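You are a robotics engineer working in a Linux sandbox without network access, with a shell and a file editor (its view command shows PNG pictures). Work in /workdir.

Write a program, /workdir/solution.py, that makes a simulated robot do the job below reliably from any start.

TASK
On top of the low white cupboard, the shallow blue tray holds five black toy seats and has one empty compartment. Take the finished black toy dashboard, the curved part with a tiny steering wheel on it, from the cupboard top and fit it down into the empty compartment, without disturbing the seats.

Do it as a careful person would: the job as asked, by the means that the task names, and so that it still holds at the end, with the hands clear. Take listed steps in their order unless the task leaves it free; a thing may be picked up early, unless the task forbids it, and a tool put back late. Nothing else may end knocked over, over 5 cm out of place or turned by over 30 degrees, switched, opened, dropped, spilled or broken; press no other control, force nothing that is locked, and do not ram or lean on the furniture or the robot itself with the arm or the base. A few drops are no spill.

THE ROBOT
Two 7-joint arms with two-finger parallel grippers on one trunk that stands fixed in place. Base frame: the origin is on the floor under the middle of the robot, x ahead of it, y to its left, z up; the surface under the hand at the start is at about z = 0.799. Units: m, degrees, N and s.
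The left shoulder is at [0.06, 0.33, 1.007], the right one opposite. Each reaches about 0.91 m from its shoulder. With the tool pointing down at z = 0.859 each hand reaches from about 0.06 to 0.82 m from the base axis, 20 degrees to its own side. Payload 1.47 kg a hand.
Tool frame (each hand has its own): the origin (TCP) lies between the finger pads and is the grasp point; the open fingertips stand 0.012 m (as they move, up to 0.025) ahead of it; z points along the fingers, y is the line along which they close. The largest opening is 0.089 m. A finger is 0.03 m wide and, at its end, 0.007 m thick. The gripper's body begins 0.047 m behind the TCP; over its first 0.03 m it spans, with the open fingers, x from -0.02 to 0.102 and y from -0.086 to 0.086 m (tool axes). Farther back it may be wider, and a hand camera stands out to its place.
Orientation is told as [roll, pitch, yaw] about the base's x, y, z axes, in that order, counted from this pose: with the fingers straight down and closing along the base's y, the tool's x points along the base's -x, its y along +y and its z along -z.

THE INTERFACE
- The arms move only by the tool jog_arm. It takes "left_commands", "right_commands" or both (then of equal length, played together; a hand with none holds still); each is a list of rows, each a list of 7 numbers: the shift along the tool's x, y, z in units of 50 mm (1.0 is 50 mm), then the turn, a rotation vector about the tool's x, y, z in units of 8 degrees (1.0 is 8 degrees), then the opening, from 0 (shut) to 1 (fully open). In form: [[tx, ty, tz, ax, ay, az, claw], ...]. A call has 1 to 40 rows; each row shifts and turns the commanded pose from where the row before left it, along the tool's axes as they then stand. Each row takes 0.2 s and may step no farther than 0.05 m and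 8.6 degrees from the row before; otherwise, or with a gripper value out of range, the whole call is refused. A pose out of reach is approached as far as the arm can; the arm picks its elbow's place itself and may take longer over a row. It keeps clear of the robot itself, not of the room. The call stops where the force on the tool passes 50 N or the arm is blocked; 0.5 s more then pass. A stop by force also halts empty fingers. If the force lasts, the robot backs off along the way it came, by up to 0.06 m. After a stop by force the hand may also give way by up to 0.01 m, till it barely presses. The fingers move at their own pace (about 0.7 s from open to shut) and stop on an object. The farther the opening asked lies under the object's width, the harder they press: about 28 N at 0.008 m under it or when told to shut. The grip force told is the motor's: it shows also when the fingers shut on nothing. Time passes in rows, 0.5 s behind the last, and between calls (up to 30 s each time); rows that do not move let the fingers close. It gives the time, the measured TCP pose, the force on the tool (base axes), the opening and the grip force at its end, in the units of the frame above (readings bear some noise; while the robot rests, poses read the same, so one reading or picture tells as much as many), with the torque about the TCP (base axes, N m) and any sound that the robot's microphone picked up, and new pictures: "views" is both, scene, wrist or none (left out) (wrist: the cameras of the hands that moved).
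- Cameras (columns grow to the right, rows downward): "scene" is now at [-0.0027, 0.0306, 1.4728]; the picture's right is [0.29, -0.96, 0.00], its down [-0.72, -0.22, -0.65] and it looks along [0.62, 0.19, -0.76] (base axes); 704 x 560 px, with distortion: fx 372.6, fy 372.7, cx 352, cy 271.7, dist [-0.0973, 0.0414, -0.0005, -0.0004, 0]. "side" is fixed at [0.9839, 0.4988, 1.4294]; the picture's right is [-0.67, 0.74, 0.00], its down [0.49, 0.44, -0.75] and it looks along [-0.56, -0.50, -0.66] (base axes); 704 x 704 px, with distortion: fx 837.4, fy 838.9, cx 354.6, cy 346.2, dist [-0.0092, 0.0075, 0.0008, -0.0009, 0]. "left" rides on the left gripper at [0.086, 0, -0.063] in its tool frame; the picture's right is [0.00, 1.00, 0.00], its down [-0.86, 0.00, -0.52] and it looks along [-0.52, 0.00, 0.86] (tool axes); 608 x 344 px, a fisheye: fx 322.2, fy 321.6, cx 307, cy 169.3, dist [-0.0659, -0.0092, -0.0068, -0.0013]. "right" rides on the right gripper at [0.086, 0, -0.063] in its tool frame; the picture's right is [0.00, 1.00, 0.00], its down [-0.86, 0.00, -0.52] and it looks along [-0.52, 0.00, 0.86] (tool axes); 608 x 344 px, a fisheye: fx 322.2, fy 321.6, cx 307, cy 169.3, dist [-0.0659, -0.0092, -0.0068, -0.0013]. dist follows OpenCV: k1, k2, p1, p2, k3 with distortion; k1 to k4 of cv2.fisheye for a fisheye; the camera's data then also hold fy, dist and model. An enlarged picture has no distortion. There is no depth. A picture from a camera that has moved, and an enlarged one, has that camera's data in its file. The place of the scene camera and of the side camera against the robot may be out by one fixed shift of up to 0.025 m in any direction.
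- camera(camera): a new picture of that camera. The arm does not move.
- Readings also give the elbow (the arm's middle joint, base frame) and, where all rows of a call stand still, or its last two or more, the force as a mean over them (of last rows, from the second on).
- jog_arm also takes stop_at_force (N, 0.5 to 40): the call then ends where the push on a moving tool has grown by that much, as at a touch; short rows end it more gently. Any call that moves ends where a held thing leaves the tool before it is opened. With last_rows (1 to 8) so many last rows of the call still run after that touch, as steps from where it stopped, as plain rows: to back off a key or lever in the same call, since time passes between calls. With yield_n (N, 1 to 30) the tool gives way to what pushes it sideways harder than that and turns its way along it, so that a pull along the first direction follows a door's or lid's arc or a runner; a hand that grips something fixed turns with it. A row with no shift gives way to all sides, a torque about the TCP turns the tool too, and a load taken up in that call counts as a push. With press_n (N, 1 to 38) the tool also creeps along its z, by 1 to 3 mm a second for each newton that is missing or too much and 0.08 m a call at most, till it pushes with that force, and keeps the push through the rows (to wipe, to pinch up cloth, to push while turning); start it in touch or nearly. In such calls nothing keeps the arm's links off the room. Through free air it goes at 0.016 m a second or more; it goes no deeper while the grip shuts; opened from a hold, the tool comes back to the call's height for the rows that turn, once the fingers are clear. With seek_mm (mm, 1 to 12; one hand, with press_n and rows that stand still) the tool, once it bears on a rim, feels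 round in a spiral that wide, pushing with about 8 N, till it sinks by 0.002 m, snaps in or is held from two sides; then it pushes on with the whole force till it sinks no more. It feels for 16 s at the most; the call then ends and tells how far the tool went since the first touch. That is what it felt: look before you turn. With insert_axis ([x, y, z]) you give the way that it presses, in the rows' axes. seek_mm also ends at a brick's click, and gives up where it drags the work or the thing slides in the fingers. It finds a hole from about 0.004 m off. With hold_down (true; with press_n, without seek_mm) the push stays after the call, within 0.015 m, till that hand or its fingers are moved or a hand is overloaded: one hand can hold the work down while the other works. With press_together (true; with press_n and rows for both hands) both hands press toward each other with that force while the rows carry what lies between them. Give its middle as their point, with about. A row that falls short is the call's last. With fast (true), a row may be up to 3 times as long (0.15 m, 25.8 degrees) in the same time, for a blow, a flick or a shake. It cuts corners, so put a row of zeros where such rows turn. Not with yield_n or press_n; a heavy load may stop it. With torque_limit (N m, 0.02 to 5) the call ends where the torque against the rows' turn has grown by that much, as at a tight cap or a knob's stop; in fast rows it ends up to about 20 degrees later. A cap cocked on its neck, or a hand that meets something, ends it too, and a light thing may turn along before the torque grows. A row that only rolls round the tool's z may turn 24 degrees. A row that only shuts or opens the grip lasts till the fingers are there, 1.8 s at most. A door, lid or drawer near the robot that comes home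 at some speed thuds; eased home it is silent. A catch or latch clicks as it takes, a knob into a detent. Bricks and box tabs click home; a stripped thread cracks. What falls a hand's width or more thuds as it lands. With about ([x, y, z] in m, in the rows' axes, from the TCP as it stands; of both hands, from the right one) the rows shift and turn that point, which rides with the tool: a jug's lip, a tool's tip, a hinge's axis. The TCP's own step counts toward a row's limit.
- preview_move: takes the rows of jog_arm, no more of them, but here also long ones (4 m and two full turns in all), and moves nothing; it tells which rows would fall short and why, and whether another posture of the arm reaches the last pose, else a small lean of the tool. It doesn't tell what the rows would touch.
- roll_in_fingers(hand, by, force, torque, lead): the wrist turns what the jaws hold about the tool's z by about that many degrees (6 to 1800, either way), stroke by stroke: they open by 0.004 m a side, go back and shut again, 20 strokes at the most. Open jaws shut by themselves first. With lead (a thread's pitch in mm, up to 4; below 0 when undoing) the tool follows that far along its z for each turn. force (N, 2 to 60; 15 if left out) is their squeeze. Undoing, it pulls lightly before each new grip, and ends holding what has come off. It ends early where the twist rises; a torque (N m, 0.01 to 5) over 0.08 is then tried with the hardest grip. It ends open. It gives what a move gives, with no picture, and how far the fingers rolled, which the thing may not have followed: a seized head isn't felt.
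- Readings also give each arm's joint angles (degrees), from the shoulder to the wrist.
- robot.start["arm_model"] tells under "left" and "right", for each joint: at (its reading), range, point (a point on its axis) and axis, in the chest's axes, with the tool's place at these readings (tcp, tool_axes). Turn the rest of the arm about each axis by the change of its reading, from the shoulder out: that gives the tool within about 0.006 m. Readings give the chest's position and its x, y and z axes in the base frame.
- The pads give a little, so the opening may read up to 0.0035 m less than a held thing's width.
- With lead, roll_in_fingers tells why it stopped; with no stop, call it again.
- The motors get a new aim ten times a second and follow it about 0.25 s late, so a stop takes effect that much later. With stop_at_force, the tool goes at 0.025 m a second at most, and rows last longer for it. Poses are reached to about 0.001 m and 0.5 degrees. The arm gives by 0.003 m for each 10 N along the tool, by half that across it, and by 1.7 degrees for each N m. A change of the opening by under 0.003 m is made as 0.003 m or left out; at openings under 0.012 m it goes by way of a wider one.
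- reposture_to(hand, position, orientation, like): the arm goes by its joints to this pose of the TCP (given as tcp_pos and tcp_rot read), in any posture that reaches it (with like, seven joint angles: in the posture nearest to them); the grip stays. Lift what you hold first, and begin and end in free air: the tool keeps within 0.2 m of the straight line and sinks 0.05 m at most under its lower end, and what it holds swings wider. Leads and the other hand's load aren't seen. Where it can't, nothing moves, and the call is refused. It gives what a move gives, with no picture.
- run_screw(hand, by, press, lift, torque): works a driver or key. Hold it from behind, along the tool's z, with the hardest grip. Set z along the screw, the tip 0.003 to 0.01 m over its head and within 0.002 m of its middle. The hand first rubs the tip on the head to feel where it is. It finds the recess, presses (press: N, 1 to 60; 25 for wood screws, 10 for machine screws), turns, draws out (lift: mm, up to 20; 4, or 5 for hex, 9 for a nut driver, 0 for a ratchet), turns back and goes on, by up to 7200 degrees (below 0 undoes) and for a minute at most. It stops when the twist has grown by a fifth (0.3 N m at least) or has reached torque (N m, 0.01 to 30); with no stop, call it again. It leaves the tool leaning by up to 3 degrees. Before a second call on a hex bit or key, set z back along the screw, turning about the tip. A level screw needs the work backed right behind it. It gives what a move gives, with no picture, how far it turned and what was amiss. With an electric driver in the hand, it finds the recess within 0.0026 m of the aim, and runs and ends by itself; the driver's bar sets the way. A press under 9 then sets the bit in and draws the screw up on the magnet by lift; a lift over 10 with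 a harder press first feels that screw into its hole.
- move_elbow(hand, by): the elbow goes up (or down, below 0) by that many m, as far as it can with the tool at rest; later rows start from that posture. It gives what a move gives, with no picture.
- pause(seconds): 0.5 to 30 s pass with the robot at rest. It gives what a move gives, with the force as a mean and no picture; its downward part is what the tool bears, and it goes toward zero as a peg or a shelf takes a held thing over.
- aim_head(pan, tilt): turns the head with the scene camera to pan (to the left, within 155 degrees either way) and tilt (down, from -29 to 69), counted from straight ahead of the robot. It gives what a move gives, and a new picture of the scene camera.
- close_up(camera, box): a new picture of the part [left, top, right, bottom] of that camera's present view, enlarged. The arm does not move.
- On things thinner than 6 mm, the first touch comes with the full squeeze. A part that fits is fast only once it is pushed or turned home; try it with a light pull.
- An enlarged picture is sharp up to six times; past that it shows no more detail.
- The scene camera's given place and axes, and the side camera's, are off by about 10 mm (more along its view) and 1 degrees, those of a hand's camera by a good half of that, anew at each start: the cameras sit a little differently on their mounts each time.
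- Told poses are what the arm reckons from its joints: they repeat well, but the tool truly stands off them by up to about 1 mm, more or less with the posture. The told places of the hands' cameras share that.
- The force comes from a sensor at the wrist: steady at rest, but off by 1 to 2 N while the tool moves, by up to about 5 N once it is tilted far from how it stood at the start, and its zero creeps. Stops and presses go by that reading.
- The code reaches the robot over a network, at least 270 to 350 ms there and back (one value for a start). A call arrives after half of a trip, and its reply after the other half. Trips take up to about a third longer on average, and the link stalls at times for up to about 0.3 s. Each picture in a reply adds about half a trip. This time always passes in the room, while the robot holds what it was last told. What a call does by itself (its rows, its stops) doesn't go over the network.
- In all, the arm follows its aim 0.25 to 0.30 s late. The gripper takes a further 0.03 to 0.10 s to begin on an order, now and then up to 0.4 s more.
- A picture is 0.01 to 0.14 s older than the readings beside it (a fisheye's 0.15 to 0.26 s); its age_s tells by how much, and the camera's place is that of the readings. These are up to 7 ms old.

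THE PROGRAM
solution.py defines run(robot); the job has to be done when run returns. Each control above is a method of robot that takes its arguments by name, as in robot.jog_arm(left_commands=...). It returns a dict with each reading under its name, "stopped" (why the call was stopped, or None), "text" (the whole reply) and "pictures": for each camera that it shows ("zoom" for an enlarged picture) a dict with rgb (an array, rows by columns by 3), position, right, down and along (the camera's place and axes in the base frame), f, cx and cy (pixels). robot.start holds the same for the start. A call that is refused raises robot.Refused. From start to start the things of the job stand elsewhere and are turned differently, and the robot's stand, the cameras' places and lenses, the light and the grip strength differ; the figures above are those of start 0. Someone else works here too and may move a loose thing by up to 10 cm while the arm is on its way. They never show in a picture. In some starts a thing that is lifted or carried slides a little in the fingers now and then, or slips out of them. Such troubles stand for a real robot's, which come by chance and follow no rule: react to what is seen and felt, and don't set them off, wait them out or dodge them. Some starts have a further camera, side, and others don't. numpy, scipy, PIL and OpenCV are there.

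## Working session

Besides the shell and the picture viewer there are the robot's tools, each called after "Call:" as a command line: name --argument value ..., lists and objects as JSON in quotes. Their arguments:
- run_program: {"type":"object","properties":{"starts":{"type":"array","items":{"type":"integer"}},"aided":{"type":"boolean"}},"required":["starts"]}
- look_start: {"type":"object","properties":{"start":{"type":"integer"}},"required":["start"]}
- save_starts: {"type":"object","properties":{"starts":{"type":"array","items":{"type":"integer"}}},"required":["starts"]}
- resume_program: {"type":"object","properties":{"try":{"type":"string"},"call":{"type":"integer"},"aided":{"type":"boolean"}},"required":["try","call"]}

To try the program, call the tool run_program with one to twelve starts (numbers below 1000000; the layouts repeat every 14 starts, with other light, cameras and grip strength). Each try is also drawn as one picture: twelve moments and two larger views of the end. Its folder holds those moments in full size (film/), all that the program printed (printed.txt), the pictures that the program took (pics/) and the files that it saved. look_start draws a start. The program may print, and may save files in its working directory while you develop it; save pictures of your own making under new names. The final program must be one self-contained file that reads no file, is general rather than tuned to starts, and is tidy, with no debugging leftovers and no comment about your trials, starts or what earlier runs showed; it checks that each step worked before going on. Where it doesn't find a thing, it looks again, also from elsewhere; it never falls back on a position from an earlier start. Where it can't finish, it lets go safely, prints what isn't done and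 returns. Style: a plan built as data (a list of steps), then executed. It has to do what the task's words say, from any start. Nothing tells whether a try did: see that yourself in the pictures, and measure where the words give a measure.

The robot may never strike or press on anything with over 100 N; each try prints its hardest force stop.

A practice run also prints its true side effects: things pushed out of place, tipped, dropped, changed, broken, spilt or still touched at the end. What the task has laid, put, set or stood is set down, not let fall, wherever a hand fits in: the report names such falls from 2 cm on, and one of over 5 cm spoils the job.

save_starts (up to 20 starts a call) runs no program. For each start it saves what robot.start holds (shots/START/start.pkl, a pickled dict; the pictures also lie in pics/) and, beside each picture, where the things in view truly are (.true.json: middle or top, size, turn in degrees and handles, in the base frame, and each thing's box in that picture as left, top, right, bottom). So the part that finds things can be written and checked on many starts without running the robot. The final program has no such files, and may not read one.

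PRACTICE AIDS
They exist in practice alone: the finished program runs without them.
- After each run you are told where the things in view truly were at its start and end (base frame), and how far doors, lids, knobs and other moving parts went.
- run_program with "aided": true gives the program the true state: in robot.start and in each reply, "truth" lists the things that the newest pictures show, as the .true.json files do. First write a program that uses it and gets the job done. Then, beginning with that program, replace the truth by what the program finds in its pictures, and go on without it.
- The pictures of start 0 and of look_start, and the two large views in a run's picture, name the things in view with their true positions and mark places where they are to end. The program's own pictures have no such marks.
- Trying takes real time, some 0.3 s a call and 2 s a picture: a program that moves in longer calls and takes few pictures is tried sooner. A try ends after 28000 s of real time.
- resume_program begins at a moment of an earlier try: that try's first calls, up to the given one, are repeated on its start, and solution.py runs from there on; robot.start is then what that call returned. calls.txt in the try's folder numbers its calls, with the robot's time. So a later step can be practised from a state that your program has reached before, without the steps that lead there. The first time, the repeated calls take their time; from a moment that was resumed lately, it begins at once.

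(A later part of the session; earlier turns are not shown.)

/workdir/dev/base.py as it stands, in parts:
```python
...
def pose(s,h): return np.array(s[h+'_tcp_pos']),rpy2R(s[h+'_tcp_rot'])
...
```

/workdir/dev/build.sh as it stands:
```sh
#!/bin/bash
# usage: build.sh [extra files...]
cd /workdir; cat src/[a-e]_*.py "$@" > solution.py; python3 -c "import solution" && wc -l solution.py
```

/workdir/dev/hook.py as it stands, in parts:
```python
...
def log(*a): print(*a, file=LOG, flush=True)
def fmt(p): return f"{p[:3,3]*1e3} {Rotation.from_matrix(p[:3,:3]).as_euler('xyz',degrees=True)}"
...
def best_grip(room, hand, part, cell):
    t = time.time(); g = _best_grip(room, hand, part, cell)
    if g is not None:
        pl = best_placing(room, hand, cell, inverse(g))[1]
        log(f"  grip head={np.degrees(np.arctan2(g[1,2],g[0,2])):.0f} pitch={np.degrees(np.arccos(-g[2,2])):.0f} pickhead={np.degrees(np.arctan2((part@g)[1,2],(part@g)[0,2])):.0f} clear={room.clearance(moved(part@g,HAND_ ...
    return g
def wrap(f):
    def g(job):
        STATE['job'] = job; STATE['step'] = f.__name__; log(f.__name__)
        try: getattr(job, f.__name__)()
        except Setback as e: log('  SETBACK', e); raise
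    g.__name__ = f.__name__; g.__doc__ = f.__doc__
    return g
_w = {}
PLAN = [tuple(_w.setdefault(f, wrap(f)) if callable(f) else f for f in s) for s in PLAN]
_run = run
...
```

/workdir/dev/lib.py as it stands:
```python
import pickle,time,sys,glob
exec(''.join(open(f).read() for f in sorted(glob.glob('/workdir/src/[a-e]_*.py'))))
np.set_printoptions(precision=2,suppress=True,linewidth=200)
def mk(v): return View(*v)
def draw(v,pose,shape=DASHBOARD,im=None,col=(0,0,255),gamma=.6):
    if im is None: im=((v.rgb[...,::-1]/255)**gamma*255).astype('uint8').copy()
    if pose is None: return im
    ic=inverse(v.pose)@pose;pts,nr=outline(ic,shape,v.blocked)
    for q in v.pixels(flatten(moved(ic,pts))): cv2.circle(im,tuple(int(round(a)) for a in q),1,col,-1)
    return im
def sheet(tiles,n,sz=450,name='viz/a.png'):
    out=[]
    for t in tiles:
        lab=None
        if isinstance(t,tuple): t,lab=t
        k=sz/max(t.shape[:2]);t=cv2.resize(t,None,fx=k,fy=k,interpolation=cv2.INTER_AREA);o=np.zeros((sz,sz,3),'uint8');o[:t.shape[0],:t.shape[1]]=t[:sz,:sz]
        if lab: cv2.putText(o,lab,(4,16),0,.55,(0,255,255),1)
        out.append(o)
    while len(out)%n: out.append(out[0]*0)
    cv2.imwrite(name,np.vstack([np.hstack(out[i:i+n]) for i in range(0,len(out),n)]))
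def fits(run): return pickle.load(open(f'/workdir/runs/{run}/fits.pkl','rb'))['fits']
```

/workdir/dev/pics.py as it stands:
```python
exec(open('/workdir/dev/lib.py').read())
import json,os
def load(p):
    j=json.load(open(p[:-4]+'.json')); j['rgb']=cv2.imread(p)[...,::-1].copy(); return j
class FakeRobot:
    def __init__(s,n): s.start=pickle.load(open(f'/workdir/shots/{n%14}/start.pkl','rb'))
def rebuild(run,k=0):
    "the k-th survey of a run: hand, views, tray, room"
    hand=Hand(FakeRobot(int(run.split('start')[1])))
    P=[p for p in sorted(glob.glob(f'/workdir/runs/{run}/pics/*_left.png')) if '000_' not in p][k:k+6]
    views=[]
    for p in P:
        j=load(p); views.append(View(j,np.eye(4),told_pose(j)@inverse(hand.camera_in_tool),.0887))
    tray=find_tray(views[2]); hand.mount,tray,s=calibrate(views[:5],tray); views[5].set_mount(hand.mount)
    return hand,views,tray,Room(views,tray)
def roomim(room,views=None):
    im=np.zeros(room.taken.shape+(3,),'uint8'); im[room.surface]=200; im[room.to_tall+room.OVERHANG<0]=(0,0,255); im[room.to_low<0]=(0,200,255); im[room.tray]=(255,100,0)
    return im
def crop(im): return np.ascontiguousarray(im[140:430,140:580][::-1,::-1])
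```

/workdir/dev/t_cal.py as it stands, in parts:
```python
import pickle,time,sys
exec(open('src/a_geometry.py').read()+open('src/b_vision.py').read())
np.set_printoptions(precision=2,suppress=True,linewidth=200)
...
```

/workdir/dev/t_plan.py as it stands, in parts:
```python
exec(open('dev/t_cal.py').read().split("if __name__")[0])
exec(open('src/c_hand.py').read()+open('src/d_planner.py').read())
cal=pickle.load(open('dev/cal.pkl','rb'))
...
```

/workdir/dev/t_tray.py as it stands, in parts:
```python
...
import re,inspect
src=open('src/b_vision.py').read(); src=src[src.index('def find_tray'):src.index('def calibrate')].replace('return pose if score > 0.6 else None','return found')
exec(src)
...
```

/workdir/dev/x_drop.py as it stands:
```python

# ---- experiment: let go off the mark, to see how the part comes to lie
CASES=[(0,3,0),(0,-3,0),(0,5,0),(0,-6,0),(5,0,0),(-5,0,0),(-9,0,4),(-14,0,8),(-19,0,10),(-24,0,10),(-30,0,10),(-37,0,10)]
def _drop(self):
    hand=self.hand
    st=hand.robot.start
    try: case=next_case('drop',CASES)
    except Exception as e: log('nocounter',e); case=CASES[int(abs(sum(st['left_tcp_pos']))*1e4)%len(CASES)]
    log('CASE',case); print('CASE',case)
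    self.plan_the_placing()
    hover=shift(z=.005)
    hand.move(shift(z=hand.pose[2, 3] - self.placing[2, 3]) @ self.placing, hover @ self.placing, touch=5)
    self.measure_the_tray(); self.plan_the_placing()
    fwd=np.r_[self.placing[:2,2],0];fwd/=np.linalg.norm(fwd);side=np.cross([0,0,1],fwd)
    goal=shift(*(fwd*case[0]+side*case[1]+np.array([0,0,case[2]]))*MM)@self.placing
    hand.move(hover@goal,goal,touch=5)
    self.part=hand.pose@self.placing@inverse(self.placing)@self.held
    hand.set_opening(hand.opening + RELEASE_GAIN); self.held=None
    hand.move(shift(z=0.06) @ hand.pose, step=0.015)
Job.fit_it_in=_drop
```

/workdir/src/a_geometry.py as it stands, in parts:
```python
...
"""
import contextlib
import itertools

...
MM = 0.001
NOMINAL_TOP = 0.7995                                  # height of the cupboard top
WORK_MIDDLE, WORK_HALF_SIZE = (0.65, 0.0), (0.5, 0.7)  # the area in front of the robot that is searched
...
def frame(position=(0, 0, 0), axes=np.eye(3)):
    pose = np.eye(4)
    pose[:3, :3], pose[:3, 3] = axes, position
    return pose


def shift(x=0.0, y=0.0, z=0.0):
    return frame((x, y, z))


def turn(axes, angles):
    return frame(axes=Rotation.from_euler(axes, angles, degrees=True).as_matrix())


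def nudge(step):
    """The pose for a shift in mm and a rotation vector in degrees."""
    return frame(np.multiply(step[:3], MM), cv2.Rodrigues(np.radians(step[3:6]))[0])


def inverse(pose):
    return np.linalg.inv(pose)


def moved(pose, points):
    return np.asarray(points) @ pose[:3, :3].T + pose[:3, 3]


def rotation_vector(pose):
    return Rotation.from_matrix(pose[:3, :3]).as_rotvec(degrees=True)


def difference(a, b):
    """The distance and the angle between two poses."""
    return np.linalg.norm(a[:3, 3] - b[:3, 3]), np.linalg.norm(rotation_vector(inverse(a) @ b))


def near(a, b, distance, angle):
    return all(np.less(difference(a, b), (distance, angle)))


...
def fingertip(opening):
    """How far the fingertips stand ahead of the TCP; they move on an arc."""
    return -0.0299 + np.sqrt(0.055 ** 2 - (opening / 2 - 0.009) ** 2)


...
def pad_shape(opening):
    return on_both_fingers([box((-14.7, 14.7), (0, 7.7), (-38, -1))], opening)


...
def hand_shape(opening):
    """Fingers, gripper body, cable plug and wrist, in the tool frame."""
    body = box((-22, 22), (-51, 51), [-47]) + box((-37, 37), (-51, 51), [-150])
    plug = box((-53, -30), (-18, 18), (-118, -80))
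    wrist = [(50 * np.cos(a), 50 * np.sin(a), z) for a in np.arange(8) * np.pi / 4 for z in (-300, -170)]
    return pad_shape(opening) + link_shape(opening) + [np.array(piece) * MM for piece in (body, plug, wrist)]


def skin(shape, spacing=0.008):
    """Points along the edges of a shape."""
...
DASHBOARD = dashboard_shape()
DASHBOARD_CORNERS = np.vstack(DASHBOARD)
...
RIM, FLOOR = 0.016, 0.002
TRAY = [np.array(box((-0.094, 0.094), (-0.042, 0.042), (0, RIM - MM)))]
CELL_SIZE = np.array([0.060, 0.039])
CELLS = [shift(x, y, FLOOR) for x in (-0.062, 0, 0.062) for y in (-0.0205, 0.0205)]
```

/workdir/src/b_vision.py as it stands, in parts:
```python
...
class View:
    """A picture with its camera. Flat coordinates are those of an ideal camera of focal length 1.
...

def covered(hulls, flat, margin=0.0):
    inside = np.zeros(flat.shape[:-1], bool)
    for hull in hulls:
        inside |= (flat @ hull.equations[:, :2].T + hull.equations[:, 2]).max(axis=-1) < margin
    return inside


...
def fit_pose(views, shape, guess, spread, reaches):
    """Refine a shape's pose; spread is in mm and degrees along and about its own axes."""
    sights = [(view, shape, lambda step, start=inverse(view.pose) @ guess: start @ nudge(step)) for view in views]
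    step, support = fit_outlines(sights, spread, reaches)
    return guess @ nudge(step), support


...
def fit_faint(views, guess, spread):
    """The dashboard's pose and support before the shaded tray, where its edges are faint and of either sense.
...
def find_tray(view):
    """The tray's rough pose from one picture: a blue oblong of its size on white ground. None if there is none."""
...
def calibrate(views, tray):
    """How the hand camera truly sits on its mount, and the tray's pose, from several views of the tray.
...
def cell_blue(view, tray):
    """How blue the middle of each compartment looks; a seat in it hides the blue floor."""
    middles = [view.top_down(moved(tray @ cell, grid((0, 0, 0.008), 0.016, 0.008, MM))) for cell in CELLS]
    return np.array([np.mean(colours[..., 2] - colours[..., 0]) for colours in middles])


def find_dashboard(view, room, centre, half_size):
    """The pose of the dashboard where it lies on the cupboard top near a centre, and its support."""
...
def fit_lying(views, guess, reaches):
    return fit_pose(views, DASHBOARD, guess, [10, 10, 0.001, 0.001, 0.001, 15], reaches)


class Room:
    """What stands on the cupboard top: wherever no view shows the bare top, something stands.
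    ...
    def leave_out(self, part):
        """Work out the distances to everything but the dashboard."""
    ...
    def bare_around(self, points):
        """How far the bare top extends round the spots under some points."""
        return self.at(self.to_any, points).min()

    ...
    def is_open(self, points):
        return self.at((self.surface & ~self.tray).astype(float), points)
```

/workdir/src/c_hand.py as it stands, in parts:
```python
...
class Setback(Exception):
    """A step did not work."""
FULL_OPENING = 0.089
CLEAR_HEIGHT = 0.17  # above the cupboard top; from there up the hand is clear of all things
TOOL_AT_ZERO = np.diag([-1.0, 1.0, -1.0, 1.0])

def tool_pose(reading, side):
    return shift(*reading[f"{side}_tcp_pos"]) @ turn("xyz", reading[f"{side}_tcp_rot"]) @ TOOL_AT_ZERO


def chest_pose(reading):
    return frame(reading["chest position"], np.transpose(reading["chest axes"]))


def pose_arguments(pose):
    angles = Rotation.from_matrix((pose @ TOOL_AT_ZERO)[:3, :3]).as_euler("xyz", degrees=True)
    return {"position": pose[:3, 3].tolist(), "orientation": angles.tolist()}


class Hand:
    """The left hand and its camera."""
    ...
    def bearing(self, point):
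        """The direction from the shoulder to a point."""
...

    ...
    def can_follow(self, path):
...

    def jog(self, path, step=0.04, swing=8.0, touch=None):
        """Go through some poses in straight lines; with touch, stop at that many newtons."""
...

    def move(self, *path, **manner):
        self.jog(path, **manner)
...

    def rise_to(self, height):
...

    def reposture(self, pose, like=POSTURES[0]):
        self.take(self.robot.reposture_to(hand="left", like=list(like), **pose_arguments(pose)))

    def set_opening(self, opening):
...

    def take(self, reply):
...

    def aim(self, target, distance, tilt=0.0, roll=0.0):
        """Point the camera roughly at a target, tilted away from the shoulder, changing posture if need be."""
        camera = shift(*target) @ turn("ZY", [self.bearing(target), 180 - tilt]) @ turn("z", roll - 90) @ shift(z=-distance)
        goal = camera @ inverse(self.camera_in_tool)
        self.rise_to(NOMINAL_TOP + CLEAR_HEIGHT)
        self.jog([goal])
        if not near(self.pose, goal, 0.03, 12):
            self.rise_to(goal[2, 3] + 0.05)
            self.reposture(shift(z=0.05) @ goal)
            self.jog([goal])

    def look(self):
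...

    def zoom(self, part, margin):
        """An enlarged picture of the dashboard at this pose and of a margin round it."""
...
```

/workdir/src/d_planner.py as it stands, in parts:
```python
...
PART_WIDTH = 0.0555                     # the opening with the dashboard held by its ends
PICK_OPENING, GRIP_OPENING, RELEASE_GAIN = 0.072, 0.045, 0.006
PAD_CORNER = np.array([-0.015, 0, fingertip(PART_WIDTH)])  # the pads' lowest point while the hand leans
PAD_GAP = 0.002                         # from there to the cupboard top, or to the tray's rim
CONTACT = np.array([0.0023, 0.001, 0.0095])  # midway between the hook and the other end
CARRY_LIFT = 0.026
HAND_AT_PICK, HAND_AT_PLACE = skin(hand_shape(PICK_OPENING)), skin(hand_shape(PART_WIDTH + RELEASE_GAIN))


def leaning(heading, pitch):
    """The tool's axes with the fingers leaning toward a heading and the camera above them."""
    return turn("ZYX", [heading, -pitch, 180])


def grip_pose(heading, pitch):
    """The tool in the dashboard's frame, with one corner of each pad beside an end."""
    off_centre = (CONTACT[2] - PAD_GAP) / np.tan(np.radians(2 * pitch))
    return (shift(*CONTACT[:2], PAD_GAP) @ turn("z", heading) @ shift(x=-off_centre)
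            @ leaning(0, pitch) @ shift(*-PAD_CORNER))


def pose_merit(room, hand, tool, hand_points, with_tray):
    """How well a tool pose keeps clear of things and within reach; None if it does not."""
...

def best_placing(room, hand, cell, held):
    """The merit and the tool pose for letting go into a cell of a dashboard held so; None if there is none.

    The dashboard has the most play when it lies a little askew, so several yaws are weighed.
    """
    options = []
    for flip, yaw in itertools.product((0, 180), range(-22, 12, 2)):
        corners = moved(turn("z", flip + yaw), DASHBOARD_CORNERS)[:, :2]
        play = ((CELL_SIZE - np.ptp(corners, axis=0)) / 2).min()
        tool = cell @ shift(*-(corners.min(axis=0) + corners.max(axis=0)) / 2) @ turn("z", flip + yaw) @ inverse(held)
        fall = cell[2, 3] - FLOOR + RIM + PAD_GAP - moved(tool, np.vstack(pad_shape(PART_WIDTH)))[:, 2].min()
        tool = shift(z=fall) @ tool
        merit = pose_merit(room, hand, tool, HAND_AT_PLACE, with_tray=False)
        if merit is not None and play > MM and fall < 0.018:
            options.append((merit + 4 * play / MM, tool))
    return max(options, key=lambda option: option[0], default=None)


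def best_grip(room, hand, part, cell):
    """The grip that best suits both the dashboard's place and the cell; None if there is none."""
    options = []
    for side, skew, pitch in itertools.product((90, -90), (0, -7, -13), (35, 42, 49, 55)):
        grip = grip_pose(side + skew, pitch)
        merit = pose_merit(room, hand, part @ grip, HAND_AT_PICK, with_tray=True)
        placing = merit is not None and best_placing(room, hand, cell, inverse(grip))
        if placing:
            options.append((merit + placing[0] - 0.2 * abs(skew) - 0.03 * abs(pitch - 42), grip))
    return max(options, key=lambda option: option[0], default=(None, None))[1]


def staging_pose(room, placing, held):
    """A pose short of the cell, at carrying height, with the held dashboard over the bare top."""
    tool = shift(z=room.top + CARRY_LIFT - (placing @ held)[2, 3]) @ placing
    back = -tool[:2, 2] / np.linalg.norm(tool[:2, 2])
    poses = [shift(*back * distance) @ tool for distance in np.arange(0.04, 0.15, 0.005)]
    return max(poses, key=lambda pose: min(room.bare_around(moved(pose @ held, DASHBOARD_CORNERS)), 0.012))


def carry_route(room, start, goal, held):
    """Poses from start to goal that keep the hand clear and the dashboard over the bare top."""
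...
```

View /workdir/viz/a.png

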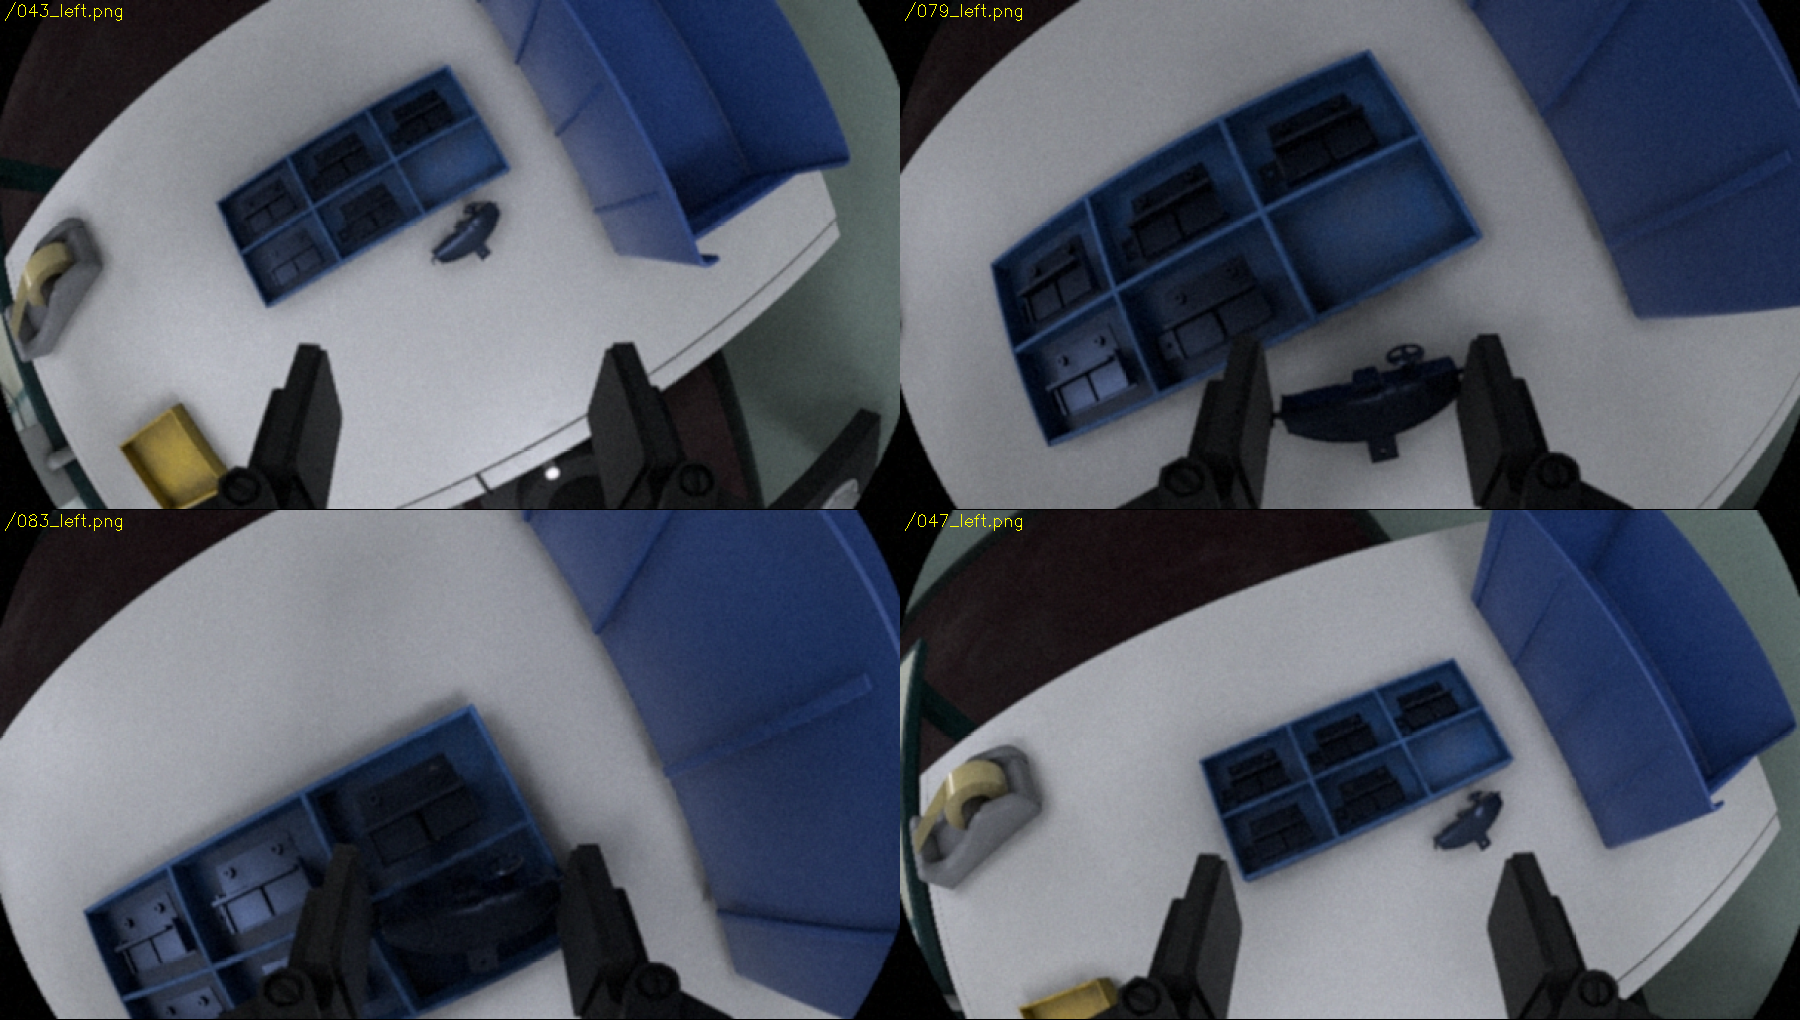

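```bash
cd /workdir && cat >> dev/pics.py <<'E'
def fk(start,q,side='left'):
    m=start['arm_model'][side];T=np.eye(4)
    for a,p,ax,at in zip(q,m['point'],m['axis'],m['at']):
        T=T@shift(*p)@nudge([0,0,0,*np.multiply(ax,a-at)])@shift(*-np.array(p))
    return chest_pose(start)@T@frame(m['tcp'],np.transpose(m['tool_axes']))
E
python3 - <<'E'
exec(open('dev/pics.py').read())
st=FakeRobot(13).start
a=np.array([-17,96,118,91,-116,94,36.]);b=np.array([14,32,27,85,-58,42,69.])
H=skin(hand_shape(.072))
for t in np.linspace(0,1,9):
    p=fk(st,a+(b-a)*t);h=moved(p,H);i=h[:,2].argmin();o=h[h[:,1]<-.115]
    print(t,p[:3,3]*1e3,'lowest',h[i]*1e3,'lowest over bin',o[:,2].min()*1e3 if len(o) else None)
E
```

```text
0.0 [661.18 -18.99 972.34] lowest [636.23 -55.08 950.21] lowest over bin None
0.125 [617.81 -82.24 940.02] lowest [ 589.77 -114.56  915.85] lowest over bin 919.2724801403564
0.25 [ 584.54 -117.77  903.06] lowest [ 555.08 -147.48  877.28] lowest over bin 877.279429995483
0.375 [ 567.42 -130.36  870.7 ] lowest [ 538.27 -159.11  843.52] lowest over bin 843.5185585694454
0.5 [ 568.56 -126.26  851.05] lowest [ 541.54 -155.82  822.58] lowest over bin 822.5763914886045
0.625 [ 586.58 -111.43  850.48] lowest [ 563.64 -143.41  821.05] lowest over bin 821.0492783941511
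0.75 [617.29 -90.31 873.43] lowest [ 600.44 -125.89  844.02] lowest over bin 844.0206407179631
0.875 [654.55 -65.05 922.38] lowest [ 645.54 -104.78  894.9 ] lowest over bin 928.7525463833318
1.0 [690.96 -35.25 997.57] lowest [690.74 -78.86 974.93] lowest over bin 1028.5231717541521
```

```bash
cd /workdir && python3 - <<'E'
def sub(f,a,b):
    s=open(f).read(); assert s.count(a)==1,(f,a,s.count(a)); open(f,'w').write(s.replace(a,b))
A,B,C,D,E='src/a_geometry.py','src/b_vision.py','src/c_hand.py','src/d_planner.py','src/e_job.py'
sub(A,'import contextlib\n','import collections\nimport contextlib\n')
sub(A,'''def rotation_vector(pose):''','''def unit(vector):
    return np.divide(vector, np.linalg.norm(vector))


def rotation_vector(pose):''')
sub(C,'''    def reposture(self, pose, like=POSTURES[0]):
        self.take(self.robot.reposture_to(hand="left", like=list(like), **pose_arguments(pose)))
''','''    def aloft(self, pose):
        """The pose lifted high above all things and drawn in to within easy reach."""
        out = (pose[:3, 3] - self.shoulder)[:2]
        return shift(*unit(out) * min(0.6 - np.linalg.norm(out), 0), NOMINAL_TOP + ALOFT_HEIGHT - pose[2, 3]) @ pose

    def reposture(self, pose, like=POSTURES[0]):
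        """Take a fresh posture above a pose. The tool may swing wide and sink meanwhile, so it is lifted first."""
        self.rise_to(NOMINAL_TOP + CLEAR_HEIGHT)
        self.jog([self.aloft(self.pose)])
        self.take(self.robot.reposture_to(hand="left", like=list(like), **pose_arguments(self.aloft(pose))))

    def line_up(self, path):
        """Hover over the start of a path, in a posture from which the arm can go the whole way."""
        hover = shift(z=CLEAR_HEIGHT - 0.02) @ path[0]
        for like in self.POSTURES:
            self.reposture(hover, like)
            if self.can_follow([hover, *path]):
                self.move(hover)
                return
        raise Setback("the arm cannot go the whole way")
''')
sub(C,'''            self.rise_to(goal[2, 3] + 0.05)
            self.reposture(shift(z=0.05) @ goal)
''','''            self.reposture(goal)
''')
sub(C,'CLEAR_HEIGHT = 0.17  # above the cupboard top; from there up the hand is clear of all things\n','CLEAR_HEIGHT, ALOFT_HEIGHT = 0.17, 0.28  # above the cupboard top: for straight moves, and for swings\n')

sub(D,'''PAD_CORNER = np.array([-0.015, 0, fingertip(PART_WIDTH)])  # the pads' lowest point while the hand leans
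PAD_GAP = 0.002                         # from there to the cupboard top, or to the tray's rim
''','''PAD_GAP = 0.002                         # from the pads to the cupboard top, or to the tray's rim
''')
sub(D,'''HAND_AT_PICK, HAND_AT_PLACE = skin(hand_shape(PICK_OPENING)), skin(hand_shape(PART_WIDTH + RELEASE_GAIN))


def leaning(heading, pitch):
    """The tool's axes with the fingers leaning toward a heading and the camera above them."""
    return turn("ZYX", [heading, -pitch, 180])
''','''HAND_AT_PICK, HAND_AT_PLACE, HAND_SHUT = (skin(hand_shape(opening)) for opening in (PICK_OPENING, PART_WIDTH + RELEASE_GAIN, 0))


def leaning(heading, pitch, opening):
    """The tool with the fingers leaning toward a heading, the camera above them and their lowest corners at the origin."""
    return turn("ZYX", [heading, -pitch, 180]) @ shift(0.015, 0, -fingertip(opening))
''')
sub(D,'''    return (shift(*CONTACT[:2], PAD_GAP) @ turn("z", heading) @ shift(x=-off_centre)
            @ leaning(0, pitch) @ shift(*-PAD_CORNER))''','''    return shift(*CONTACT[:2], PAD_GAP) @ turn("z", heading) @ shift(x=-off_centre) @ leaning(0, pitch, PART_WIDTH)''')
sub(D,'''def best_placing(room''','''def footprint(part):
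    """The middle and the size of the dashboard's outline from above."""
    corners = moved(part, DASHBOARD_CORNERS)[:, :2]
    return (corners.min(axis=0) + corners.max(axis=0)) / 2, np.ptp(corners, axis=0)


def best_placing(room''')
sub(D,'''        corners = moved(turn("z", flip + yaw), DASHBOARD_CORNERS)[:, :2]
        play = ((CELL_SIZE - np.ptp(corners, axis=0)) / 2).min()
        tool = cell @ shift(*-(corners.min(axis=0) + corners.max(axis=0)) / 2) @ turn("z", flip + yaw) @ inverse(held)
''','''        middle, size = footprint(turn("z", flip + yaw))
        play = (CELL_SIZE - size).min() / 2
        tool = cell @ shift(*-middle) @ turn("z", flip + yaw) @ inverse(held)
''')
sub(D,'''    back = -tool[:2, 2] / np.linalg.norm(tool[:2, 2])
    poses = [shift(*back * distance) @ tool for distance in np.arange(0.04, 0.15, 0.005)]
    return max(poses, key=lambda pose: min(room.bare_around(moved(pose @ held, DASHBOARD_CORNERS)), 0.012))''',
'''    poses = [shift(*-unit(tool[:2, 2]) * distance) @ tool for distance in np.arange(0.04, 0.15, 0.005)]
    return max(poses, key=lambda pose: min(room.bare_around(moved(pose @ held, DASHBOARD_CORNERS)), 0.02))''')
s=open(D).read().rstrip('\n')+'''


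def push_stroke(room, hand, part, way):
    """The first and last tool pose for pushing the dashboard some way, with shut fingers that skim the rim."""
    points, height, along = moved(part, skin(DASHBOARD, MM)), room.top + RIM + 1.2 * MM, unit([*way, 0])
    proud = points[points[:, 2] > min(height + MM, points[:, 2].max() - MM)]
    pads, options = ConvexHull(np.vstack(pad_shape(0))).equations, []
    for heading, pitch in itertools.product(range(-45, 46, 15), (45, 55)):
        tool = shift(*proud.mean(axis=0)[:2], height) @ leaning(hand.bearing(part[:3, 3]) + heading, pitch, 0)
        stroke = [shift(*along * distance) @ tool for distance in np.arange(-0.05, 0, MM / 2)]
        touch = next((pose for pose in stroke if (np.inner(moved(inverse(pose), proud), pads[:, :3]) < -pads[:, 3]).all(axis=1).any()), tool)
        first = shift(*along * ((points - touch[:3, 3]) @ along).min().clip(max=0) - along * 0.012) @ touch
        last = shift(*way) @ touch
        merits = [pose_merit(room, hand, pose, HAND_SHUT, with_tray=False) for pose in (first, last)]
        if None not in merits:
            options.append((min(merits) - 0.02 * abs(heading), [first, last]))
    if not options:
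        raise Setback("the fingers cannot get at the dashboard")
    return max(options, key=lambda option: option[0])[1]
'''
open(D,'w').write(s)
E
cat > src/e_job.py <<'E'


# -------------------------------------------------------------------------------------- the job

class Job:
    """The steps of the job and what they have found out. A step raises Setback if it did not work."""

    HEAD_AIMS = ((0, 43), (25, 43), (-25, 43), (0, 58), (0, 30))
    TRAY_VIEWS = ((0.30, 20, 0), (0.34, 35, 70), (0.34, 35, -70))    # distance, tilt, roll
    TOP_VIEWS = ((-0.24, -0.03), (-0.17, 0.13))                      # looked at from above, beside the tray
    CELL_VIEWS = ((0.28, 0), (0.33, 40))                             # distance, tilt

    def __init__(self, robot):
        self.robot, self.hand = robot, Hand(robot)
        self.room = self.tray = self.cell = None        # the cell is the empty compartment, in the tray's frame
        self.part = self.seated = None                  # the dashboard as last seen, and as it is to lie
        self.grip = self.held = self.placing = None     # held is the dashboard in the tool's frame
        self.views, self.way_back = [], []

    def clear_the_view(self):
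        """Raise the right forearm about its elbow, which stays where it is, and draw the left hand aside."""
        start = self.robot.start
        arm, chest = start["arm_model"]["right"], chest_pose(start)
        elbow, bend = chest @ shift(*arm["point"][3]), np.array([0, 0, 0, -40, 0, 0, 0])
        raised = elbow @ nudge([0, 0, 0, *np.multiply(arm["axis"][3], bend[3])]) @ inverse(elbow) @ tool_pose(start, "right")
        self.hand.take(self.robot.reposture_to(hand="right", like=(arm["at"] + bend).tolist(), **pose_arguments(raised)))
        self.hand.reposture(shift(0.45, 0.33) @ leaning(0, 20, FULL_OPENING))

    def spot_the_tray(self):
        for pan, tilt in self.HEAD_AIMS:
            self.tray = find_tray(View(self.robot.aim_head(pan=pan, tilt=tilt)["pictures"]["scene"]))
            if self.tray is not None:
                return
        raise Setback("no blue tray is in sight")

    def survey(self):
        """Calibrate the hand camera on the tray, find the empty compartment and map the cupboard top."""
        hand, views = self.hand, []
        hand.set_opening(FULL_OPENING)
        for distance, tilt, roll in self.TRAY_VIEWS:
            hand.aim(self.tray[:3, 3], distance, tilt, roll)
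            views.append(hand.look())
            seen = find_tray(views[-1])
            self.tray = self.tray if seen is None else seen
        for offset in self.TOP_VIEWS:
            hand.aim(self.tray[:3, 3] + (*offset, 0), 0.36)
            views.append(hand.look())
        hand.mount, self.tray, support = calibrate(views, self.tray)
        if support < 0.6:
            raise Setback("the tray's outline does not fit the pictures")
        blue = cell_blue(views[0], self.tray)
        if not blue.max() > 1.3 * np.sort(blue)[-2]:
            raise Setback("no compartment stands out as empty")
        self.cell, self.views, self.part = CELLS[blue.argmax()], views, None
        self.room = Room(views, self.tray)

    def locate_the_dashboard(self):
        """Find it in the survey's pictures unless its place is roughly known, then measure it from above."""
        hand = self.hand
        if self.part is None:
            self.part, support = max((find_dashboard(view, self.room, WORK_MIDDLE, 0.4) for view in self.views), key=lambda fit: fit[1])
            if support < 0.35:
                raise Setback("the dashboard is not in sight")
        for _ in range(3):
            expected = self.part
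            hand.aim(expected[:3, 3], 0.28)
            view = hand.look()
            self.part, support = find_dashboard(view, self.room, expected[:3, 3], 0.17)
            if support < 0.35:
                break
            if difference(self.part, expected)[0] < 0.04:
                self.part, support = find_dashboard(hand.zoom(self.part, 0.03), self.room, self.part[:3, 3], 0.06)
                if support < 0.7:
                    break
                self.room = Room(self.views + [view], self.tray)
                self.room.leave_out(self.part)
                return
        raise Setback("the dashboard is not where it was seen")

    def reach_for_it(self):
        """Choose a grip that suits the whole way to the compartment, and hover over it."""
        hand, cell = self.hand, self.tray @ self.cell
        self.grip = best_grip(self.room, hand, self.part, cell)
        pick, held = self.part @ self.grip, inverse(self.grip)
        placing, lifted = best_placing(self.room, hand, cell, held)[1], shift(z=CARRY_LIFT) @ pick
        hand.set_opening(PICK_OPENING)
        hand.line_up([pick, lifted, *carry_route(self.room, lifted, staging_pose(self.room, placing, held), held), placing])

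    def take_it(self):
        """Come down in stages, measuring the dashboard anew at each, then close on its ends and lift it."""
        hand = self.hand
        for height in (0.06, 0.02, 0.0):
            hand.move(shift(z=height) @ self.part @ self.grip, touch=5 if height < 0.05 else None)
            part, support = fit_lying([hand.zoom(self.part, 0.015)], self.part, [5, 3, 2, 1.5])
            if support < 0.6 or not near(part, self.part, 0.008 if height else 0.003, 6):
                raise Setback("the dashboard has been moved")
            self.part = part
        self.held, self.way_back = inverse(hand.pose) @ self.part, []
        hand.set_opening(GRIP_OPENING)
        self.check_the_grip()
        hand.move(shift(z=CARRY_LIFT) @ hand.pose, step=0.01)
        self.measure_in_hand()

    def carry_it(self):
        """Carry it low over the bare top to a spot short of the tray, and see how it sits in the fingers."""
        self.plan_the_placing()
        start = self.hand.pose
        route = carry_route(self.room, start, staging_pose(self.room, self.placing, self.held), self.held)
        self.hand.move(*route, step=0.02, swing=6)
        self.way_back = [*route[::-1], start]
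        self.measure_in_hand()

    def measure_the_tray(self):
        tray, support = fit_pose([self.hand.look()], TRAY, self.tray, [10, 10, 0.3, 0.001, 0.001, 3], [8, 4, 2, 2])
        if support < 0.5 or not near(tray, self.tray, 0.01, 5):
            raise Setback("the tray is not where it was seen")
        self.tray = tray

    def fit_it_in(self):
        """Bring it to the mouth of the compartment, and let go once it is seen to be in line with it."""
        hand, hover = self.hand, shift(z=0.005)
        self.plan_the_placing()
        hand.move(shift(z=hand.pose[2, 3] - self.placing[2, 3]) @ self.placing, hover @ self.placing, touch=5)
        self.measure_the_tray()
        for _ in range(3):
            self.plan_the_placing()
            hand.move(hover @ self.placing, self.placing, touch=5)
            expected = hand.pose @ self.held
            self.part, support = fit_faint([hand.zoom(expected, 0.008)], expected, [2, 2, 0.5, 2, 2, 4])
            if support < 0.35:
                break
            if near(self.part, expected, 0.0008, 4):
                hand.set_opening(hand.opening + RELEASE_GAIN)
                self.held = None
                hand.move(shift(z=0.04) @ hand.pose, step=0.015)
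                return
            self.held = inverse(hand.pose) @ self.part
            hand.move(hover @ hand.pose)
        raise Setback("the dashboard keeps shifting in the fingers")

    def see_it_seated(self):
        """Check that it lies on the compartment's floor. If it hangs on the rim, ease it in, or else off the tray."""
        for _ in range(5):
            self.inspect_the_cell()
            cell = self.tray @ self.cell
            in_cell = inverse(cell) @ self.part
            level = (moved(in_cell, DASHBOARD_CORNERS) - DASHBOARD_CORNERS)[:, 2].max() < 0.004
            middle = footprint(in_cell)[0]
            if level and np.all(np.abs(middle) < 0.008):
                return
            if level:
                raise Setback("the dashboard lies beside the tray")
            over_tray = self.room.is_open(self.part[None, :3, 3])[0] < 0.5
            with contextlib.suppress(Setback, self.robot.Refused):
                self.push_it(cell[:2, :2] @ (-middle if over_tray else unit(middle) * 0.03))
        raise Setback("the dashboard stays caught on the rim")

    def withdraw(self):
        self.hand.rise_to(NOMINAL_TOP + CLEAR_HEIGHT)
        self.hand.jog([self.hand.aloft(self.hand.pose)])

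    def check_the_grip(self):
        if abs(self.hand.opening - PART_WIDTH) > 0.004 or self.hand.squeeze < 5:
            raise Setback("the dashboard is not held by its ends")

    def measure_in_hand(self):
        hand = self.hand
        self.check_the_grip()
        view = hand.zoom(hand.pose @ self.held, 0.008)
        part, support = fit_pose([view], DASHBOARD, hand.pose @ self.held, [4, 4, 1, 6, 3, 8], [5, 3, 2, 1.2, 1.2])
        if support < 0.6:
            raise Setback("the dashboard has shifted in the fingers")
        self.held = inverse(hand.pose) @ part

    def plan_the_placing(self):
        cell = self.tray @ self.cell
        placing = best_placing(self.room, self.hand, cell, self.held)
        if placing is None:
            raise Setback("the dashboard cannot go in as it is held")
        self.placing = placing[1]
        self.seated = shift(z=cell[2, 3] - (self.placing @ self.held)[2, 3]) @ self.placing @ self.held

    def inspect_the_cell(self):
        """Find the dashboard in the compartment, or tipped on the rim that it crossed on its way there."""
        hand, views, back = self.hand, [], -unit(self.placing[:2, 2])
        hand.rise_to(NOMINAL_TOP + CLEAR_HEIGHT)
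        hand.set_opening(FULL_OPENING)
        for distance, tilt in self.CELL_VIEWS:
            hand.aim(self.seated[:3, 3], distance, tilt)
            views.append(hand.zoom(self.seated, 0.03))
        guesses = [shift(*back * short, abs(tip) * 0.1 * MM) @ self.seated @ turn("x", tip)
                   for short, tip in ((0, 0), (0, 30), (0.012, 30), (0.012, -15), (0.026, 45), (0.026, -15))]
        part, support = max((fit_faint(views, guess, [4, 5, 3, 12, 8, 8]) for guess in guesses), key=lambda fit: fit[1])
        if support < 0.39:
            raise Setback("the dashboard is not on the tray")
        self.part = part

    def push_it(self, way):
        hand = self.hand
        first, last = push_stroke(self.room, hand, self.part, way)
        hand.set_opening(0)
        hand.line_up([first, last])
        hand.move(shift(z=0.025) @ first)
        hand.move(first, last, touch=3)
        hand.move(shift(z=0.03) @ first)

    def let_go_safely(self):
        """Set down what is still held where it was picked up, open the fingers and lift the hand clear."""
        hand = self.hand
        if self.held is not None:
            with contextlib.suppress(Setback, self.robot.Refused):
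                if hand.squeeze > 5 and self.way_back:
                    hand.rise_to(self.way_back[0][2, 3])
                    hand.jog(self.way_back, step=0.02, swing=6)
                if hand.squeeze > 5:
                    lowest = moved(hand.pose @ self.held, DASHBOARD_CORNERS)[:, 2].min()
                    hand.jog([shift(z=min(self.room.top + MM - lowest, 0)) @ hand.pose], touch=5)
            self.part, self.held = hand.pose @ self.held, None
            with contextlib.suppress(Setback, self.robot.Refused):
                hand.set_opening(PART_WIDTH + RELEASE_GAIN)
        with contextlib.suppress(Setback, self.robot.Refused):
            hand.rise_to(NOMINAL_TOP + CLEAR_HEIGHT)


Step = collections.namedtuple("Step", "name action fallback")  # the fallback names the step to go on from after a setback

PLAN = [
    Step("clear the view", Job.clear_the_view, fallback="clear the view"),
    Step("spot the tray", Job.spot_the_tray, fallback="clear the view"),
    Step("survey the cupboard top", Job.survey, fallback="clear the view"),
    Step("locate the dashboard", Job.locate_the_dashboard, fallback="survey the cupboard top"),
    Step("reach for it", Job.reach_for_it, fallback="survey the cupboard top"),
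    Step("take it", Job.take_it, fallback="locate the dashboard"),
    Step("carry it to the tray", Job.carry_it, fallback="locate the dashboard"),
    Step("measure the tray", Job.measure_the_tray, fallback="survey the cupboard top"),
    Step("fit it into the compartment", Job.fit_it_in, fallback="see it seated"),
    Step("see it seated", Job.see_it_seated, fallback="locate the dashboard"),
    Step("withdraw the hand", Job.withdraw, fallback="withdraw the hand"),
]
MAX_SETBACKS = 8


def run(robot):
    job, names = Job(robot), [step.name for step in PLAN]
    index = setbacks = 0
    while index < len(PLAN):
        step = PLAN[index]
        try:
            step.action(job)
            index += 1
        except (Setback, robot.Refused) as trouble:
            print(f"Could not {step.name}: {trouble}")
            job.let_go_safely()
            setbacks += 1
            if setbacks > MAX_SETBACKS:
                print("Not done:", ", ".join(names[index:]))
                return
            index = names.index(step.fallback)
    print("Done: the dashboard lies in the compartment.")
E
python3 - <<'E'
def sub(f,a,b):
    s=open(f).read(); assert s.count(a)==1,(f,a,s.count(a)); open(f,'w').write(s.replace(a,b))
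sub('src/d_planner.py','''the dashboard's place and the cell; None if there is none."""''','''the dashboard's place and the cell."""''')
sub('src/d_planner.py','''    return max(options, key=lambda option: option[0], default=(None, None))[1]
''','''    if not options:
        raise Setback("no grip keeps clear of the things around")
    return max(options, key=lambda option: option[0])[1]
''')
sub('dev/hook.py','''PLAN = [tuple(_w.setdefault(f, wrap(f)) if callable(f) else f for f in s) for s in PLAN]''','''PLAN = [s._replace(action=wrap(s.action)) for s in PLAN]''')
sub('dev/hook.py','''def wrap(f):''','''_push_stroke = push_stroke
def push_stroke(room, hand, part, way):
    t = time.time(); r = _push_stroke(room, hand, part, way); log('  push', way*1e3, fmt(r[0]), fmt(r[1]), f'cpu={time.time()-t:.1f}'); return r
def wrap(f):''')
E
cat > dev/t_near.py <<'E'
exec(open('dev/pics.py').read())
rng=np.random.default_rng(0)
stats={};fail=[]
for run,c in (('012_start47',(.54,.05)),('012_start41',(.57,0)),('012_start43',(.59,-.03)),('012_start38',(.58,.16)),('012_start36',(.73,.07))):
    hand,views,tray,room=rebuild(run)
    part,s=find_dashboard(views[5],room,c,.17); room.leave_out(part)
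    cell=tray@CELLS[cell_blue(views[0],tray).argmax()]
    for i in range(120):
        yaw=rng.choice([90,-90])+rng.normal()*18
        p=shift(cell[0,3]-rng.uniform(.03,.085),cell[1,3]+rng.uniform(-.01,.12),room.top)@turn('z',yaw)
        gap=room.bare_around(moved(p,DASHBOARD_CORNERS))
        if gap<-.001: continue
        try: best_grip(room,hand,p,cell); ok=True
        except Setback:
            ok=False; fail.append((run[-2:],int(yaw),int(gap*1e3),int((p-cell)[1,3]*1e3)))
        stats.setdefault(int(max(gap,0)*1e3//5*5),[]).append(ok)
for k in sorted(stats): print(k,len(stats[k]),'%.2f'%np.mean(stats[k]))
print(*fail)
E
python3 dev/t_near.py
```

```text
0 56 0.82
5 56 0.91
10 52 0.94
15 52 0.96
20 64 0.92
25 61 0.98
30 46 0.98
35 65 0.97
40 28 1.00
45 9 1.00
('47', -82, 10, -6) ('47', -63, 22, 0) ('47', -77, 0, -3) ('47', -66, 7, 3) ('47', -60, 5, 13) ('47', 100, 0, 0) ('47', 100, 24, -4) ('47', -65, 39, 11) ('41', -71, 29, 4) ('41', -65, 1, 10) ('41', 101, 12, 5) ('41', 121, 37, 0) ('41', -120, 6, 10) ('41', 121, 20, 16) ('43', -90, 0, -6) ('43', -72, 13, 1) ('43', -102, 18, -6) ('43', -99, 6, -8) ('43', -137, 0, 24) ('43', 84, 4, 0) ('43', 96, 1, 1) ('43', -38, 3, 98) ('43', -64, 30, 34) ('43', -86, 18, 2) ('43', -108, 24, -5) ('43', -76, 20, 25) ('38', 60, 2, -4) ('38', -127, 3, 84) ('36', 56, 5, 24)
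```

```bash
cd /workdir && sed -i 's/self.part=hand.pose@self.placing@inverse(self.placing)@self.held/self.part=hand.pose@self.held/' dev/x_drop.py && dev/build.sh dev/hook.py dev/x_drop.py; rm -f log.txt; python3 - <<'E'
exec(open('dev/lib.py').read())
exec(open('dev/pics.py').read())
for r,c in (('012_start36',(.73,.07)),('012_start40',(.6,.05)),('012_start44',(.53,.04)),('012_start47',(.54,.05))):
    hand,views,tray,room=rebuild(r); room.leave_out(find_dashboard(views[5],room,c,.17)[0])
    b=fits(r)[-1];cell=b['traypose']@b['cell'];m=footprint(inverse(cell)@b['pose'])[0];t=time.time()
    way=cell[:2,:2]@-m
    f,l=push_stroke(room,hand,b['pose'],way); k=lambda p:(moved(p,[-.015,0,fingertip(0)])-cell[:3,3])*1e3
    print(r,way*1e3,k(f),k(l),np.degrees(np.arctan2(f[1,2],f[0,2])),time.time()-t)
E
```

```text
1077 solution.py
012_start36 [ 0.98 -2.95] [-16.03  40.88  14.64] [-11.27  26.54  14.64] -23.20463726661036 0.05933356285095215
012_start40 [14.67 -1.05] [-38.78 -14.56  14.99] [  0.08 -17.34  14.99] -28.369528109306597 0.05800962448120117
012_start44 [0.28 7.11] [-10.23 -51.09  14.98] [ -9.29 -26.85  14.98] -45.90809725442892 0.044966697692871094
012_start47 [26.46 -5.96] [-59.    16.39  14.56] [-20.83   7.79  14.56] -31.103655882881178 0.0707085132598877
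```

```bash
cd /workdir && python3 - <<'E'
def sub(f,a,b):
    s=open(f).read(); assert s.count(a)==1,(f,a,s.count(a)); open(f,'w').write(s.replace(a,b))
s=open('src/d_planner.py').read()
a=s.index('def push_stroke')
s=s[:a]+'''def push_stroke(room, hand, part, way):
    """The first and last tool pose for pushing the dashboard some way, with shut fingers that skim the rim."""
    points, height, along = moved(part, skin(DASHBOARD, MM)), room.top + RIM + 1.2 * MM, unit([*way, 0])
    proud = points[points[:, 2] > min(height, points[:, 2].max() - MM)]
    rear = proud[proud @ along < (proud @ along).min() + 0.004].mean(axis=0)
    pads, options = [ConvexHull(np.vstack(pad_shape(0)))], []
    for heading, pitch in itertools.product(range(-45, 46, 15), (45, 55)):
        tool = shift(*rear[:2], height) @ leaning(hand.bearing(rear) + heading, pitch, 0)
        approach = [shift(*along * distance) @ tool for distance in np.arange(-0.04, 0, MM / 2)]
        touch = next((pose for pose in approach if covered(pads, moved(inverse(pose), proud), -MM / 2).any()), tool)
        first = shift(*along * (((points - rear) @ along).min() - 0.008)) @ touch
        last = shift(*way) @ touch
        merits = [pose_merit(room, hand, pose, HAND_SHUT, with_tray=False) for pose in (first, last)]
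        if None not in merits:
            options.append((min(merits) - 0.02 * abs(heading), [first, last]))
    if not options:
        raise Setback("the fingers cannot get at the dashboard")
    return max(options, key=lambda option: option[0])[1]
'''
open('src/d_planner.py','w').write(s)
sub('src/b_vision.py','''def covered(hulls, flat, margin=0.0):
    inside = np.zeros(flat.shape[:-1], bool)
    for hull in hulls:
        inside |= (flat @ hull.equations[:, :2].T + hull.equations[:, 2]).max(axis=-1) < margin''','''def covered(hulls, points, margin=0.0):
    inside = np.zeros(points.shape[:-1], bool)
    for hull in hulls:
        inside |= (points @ hull.equations[:, :-1].T + hull.equations[:, -1]).max(axis=-1) < margin''')
E
dev/build.sh dev/hook.py dev/x_drop.py; rm -f log.txt
```

```text
1078 solution.py
```

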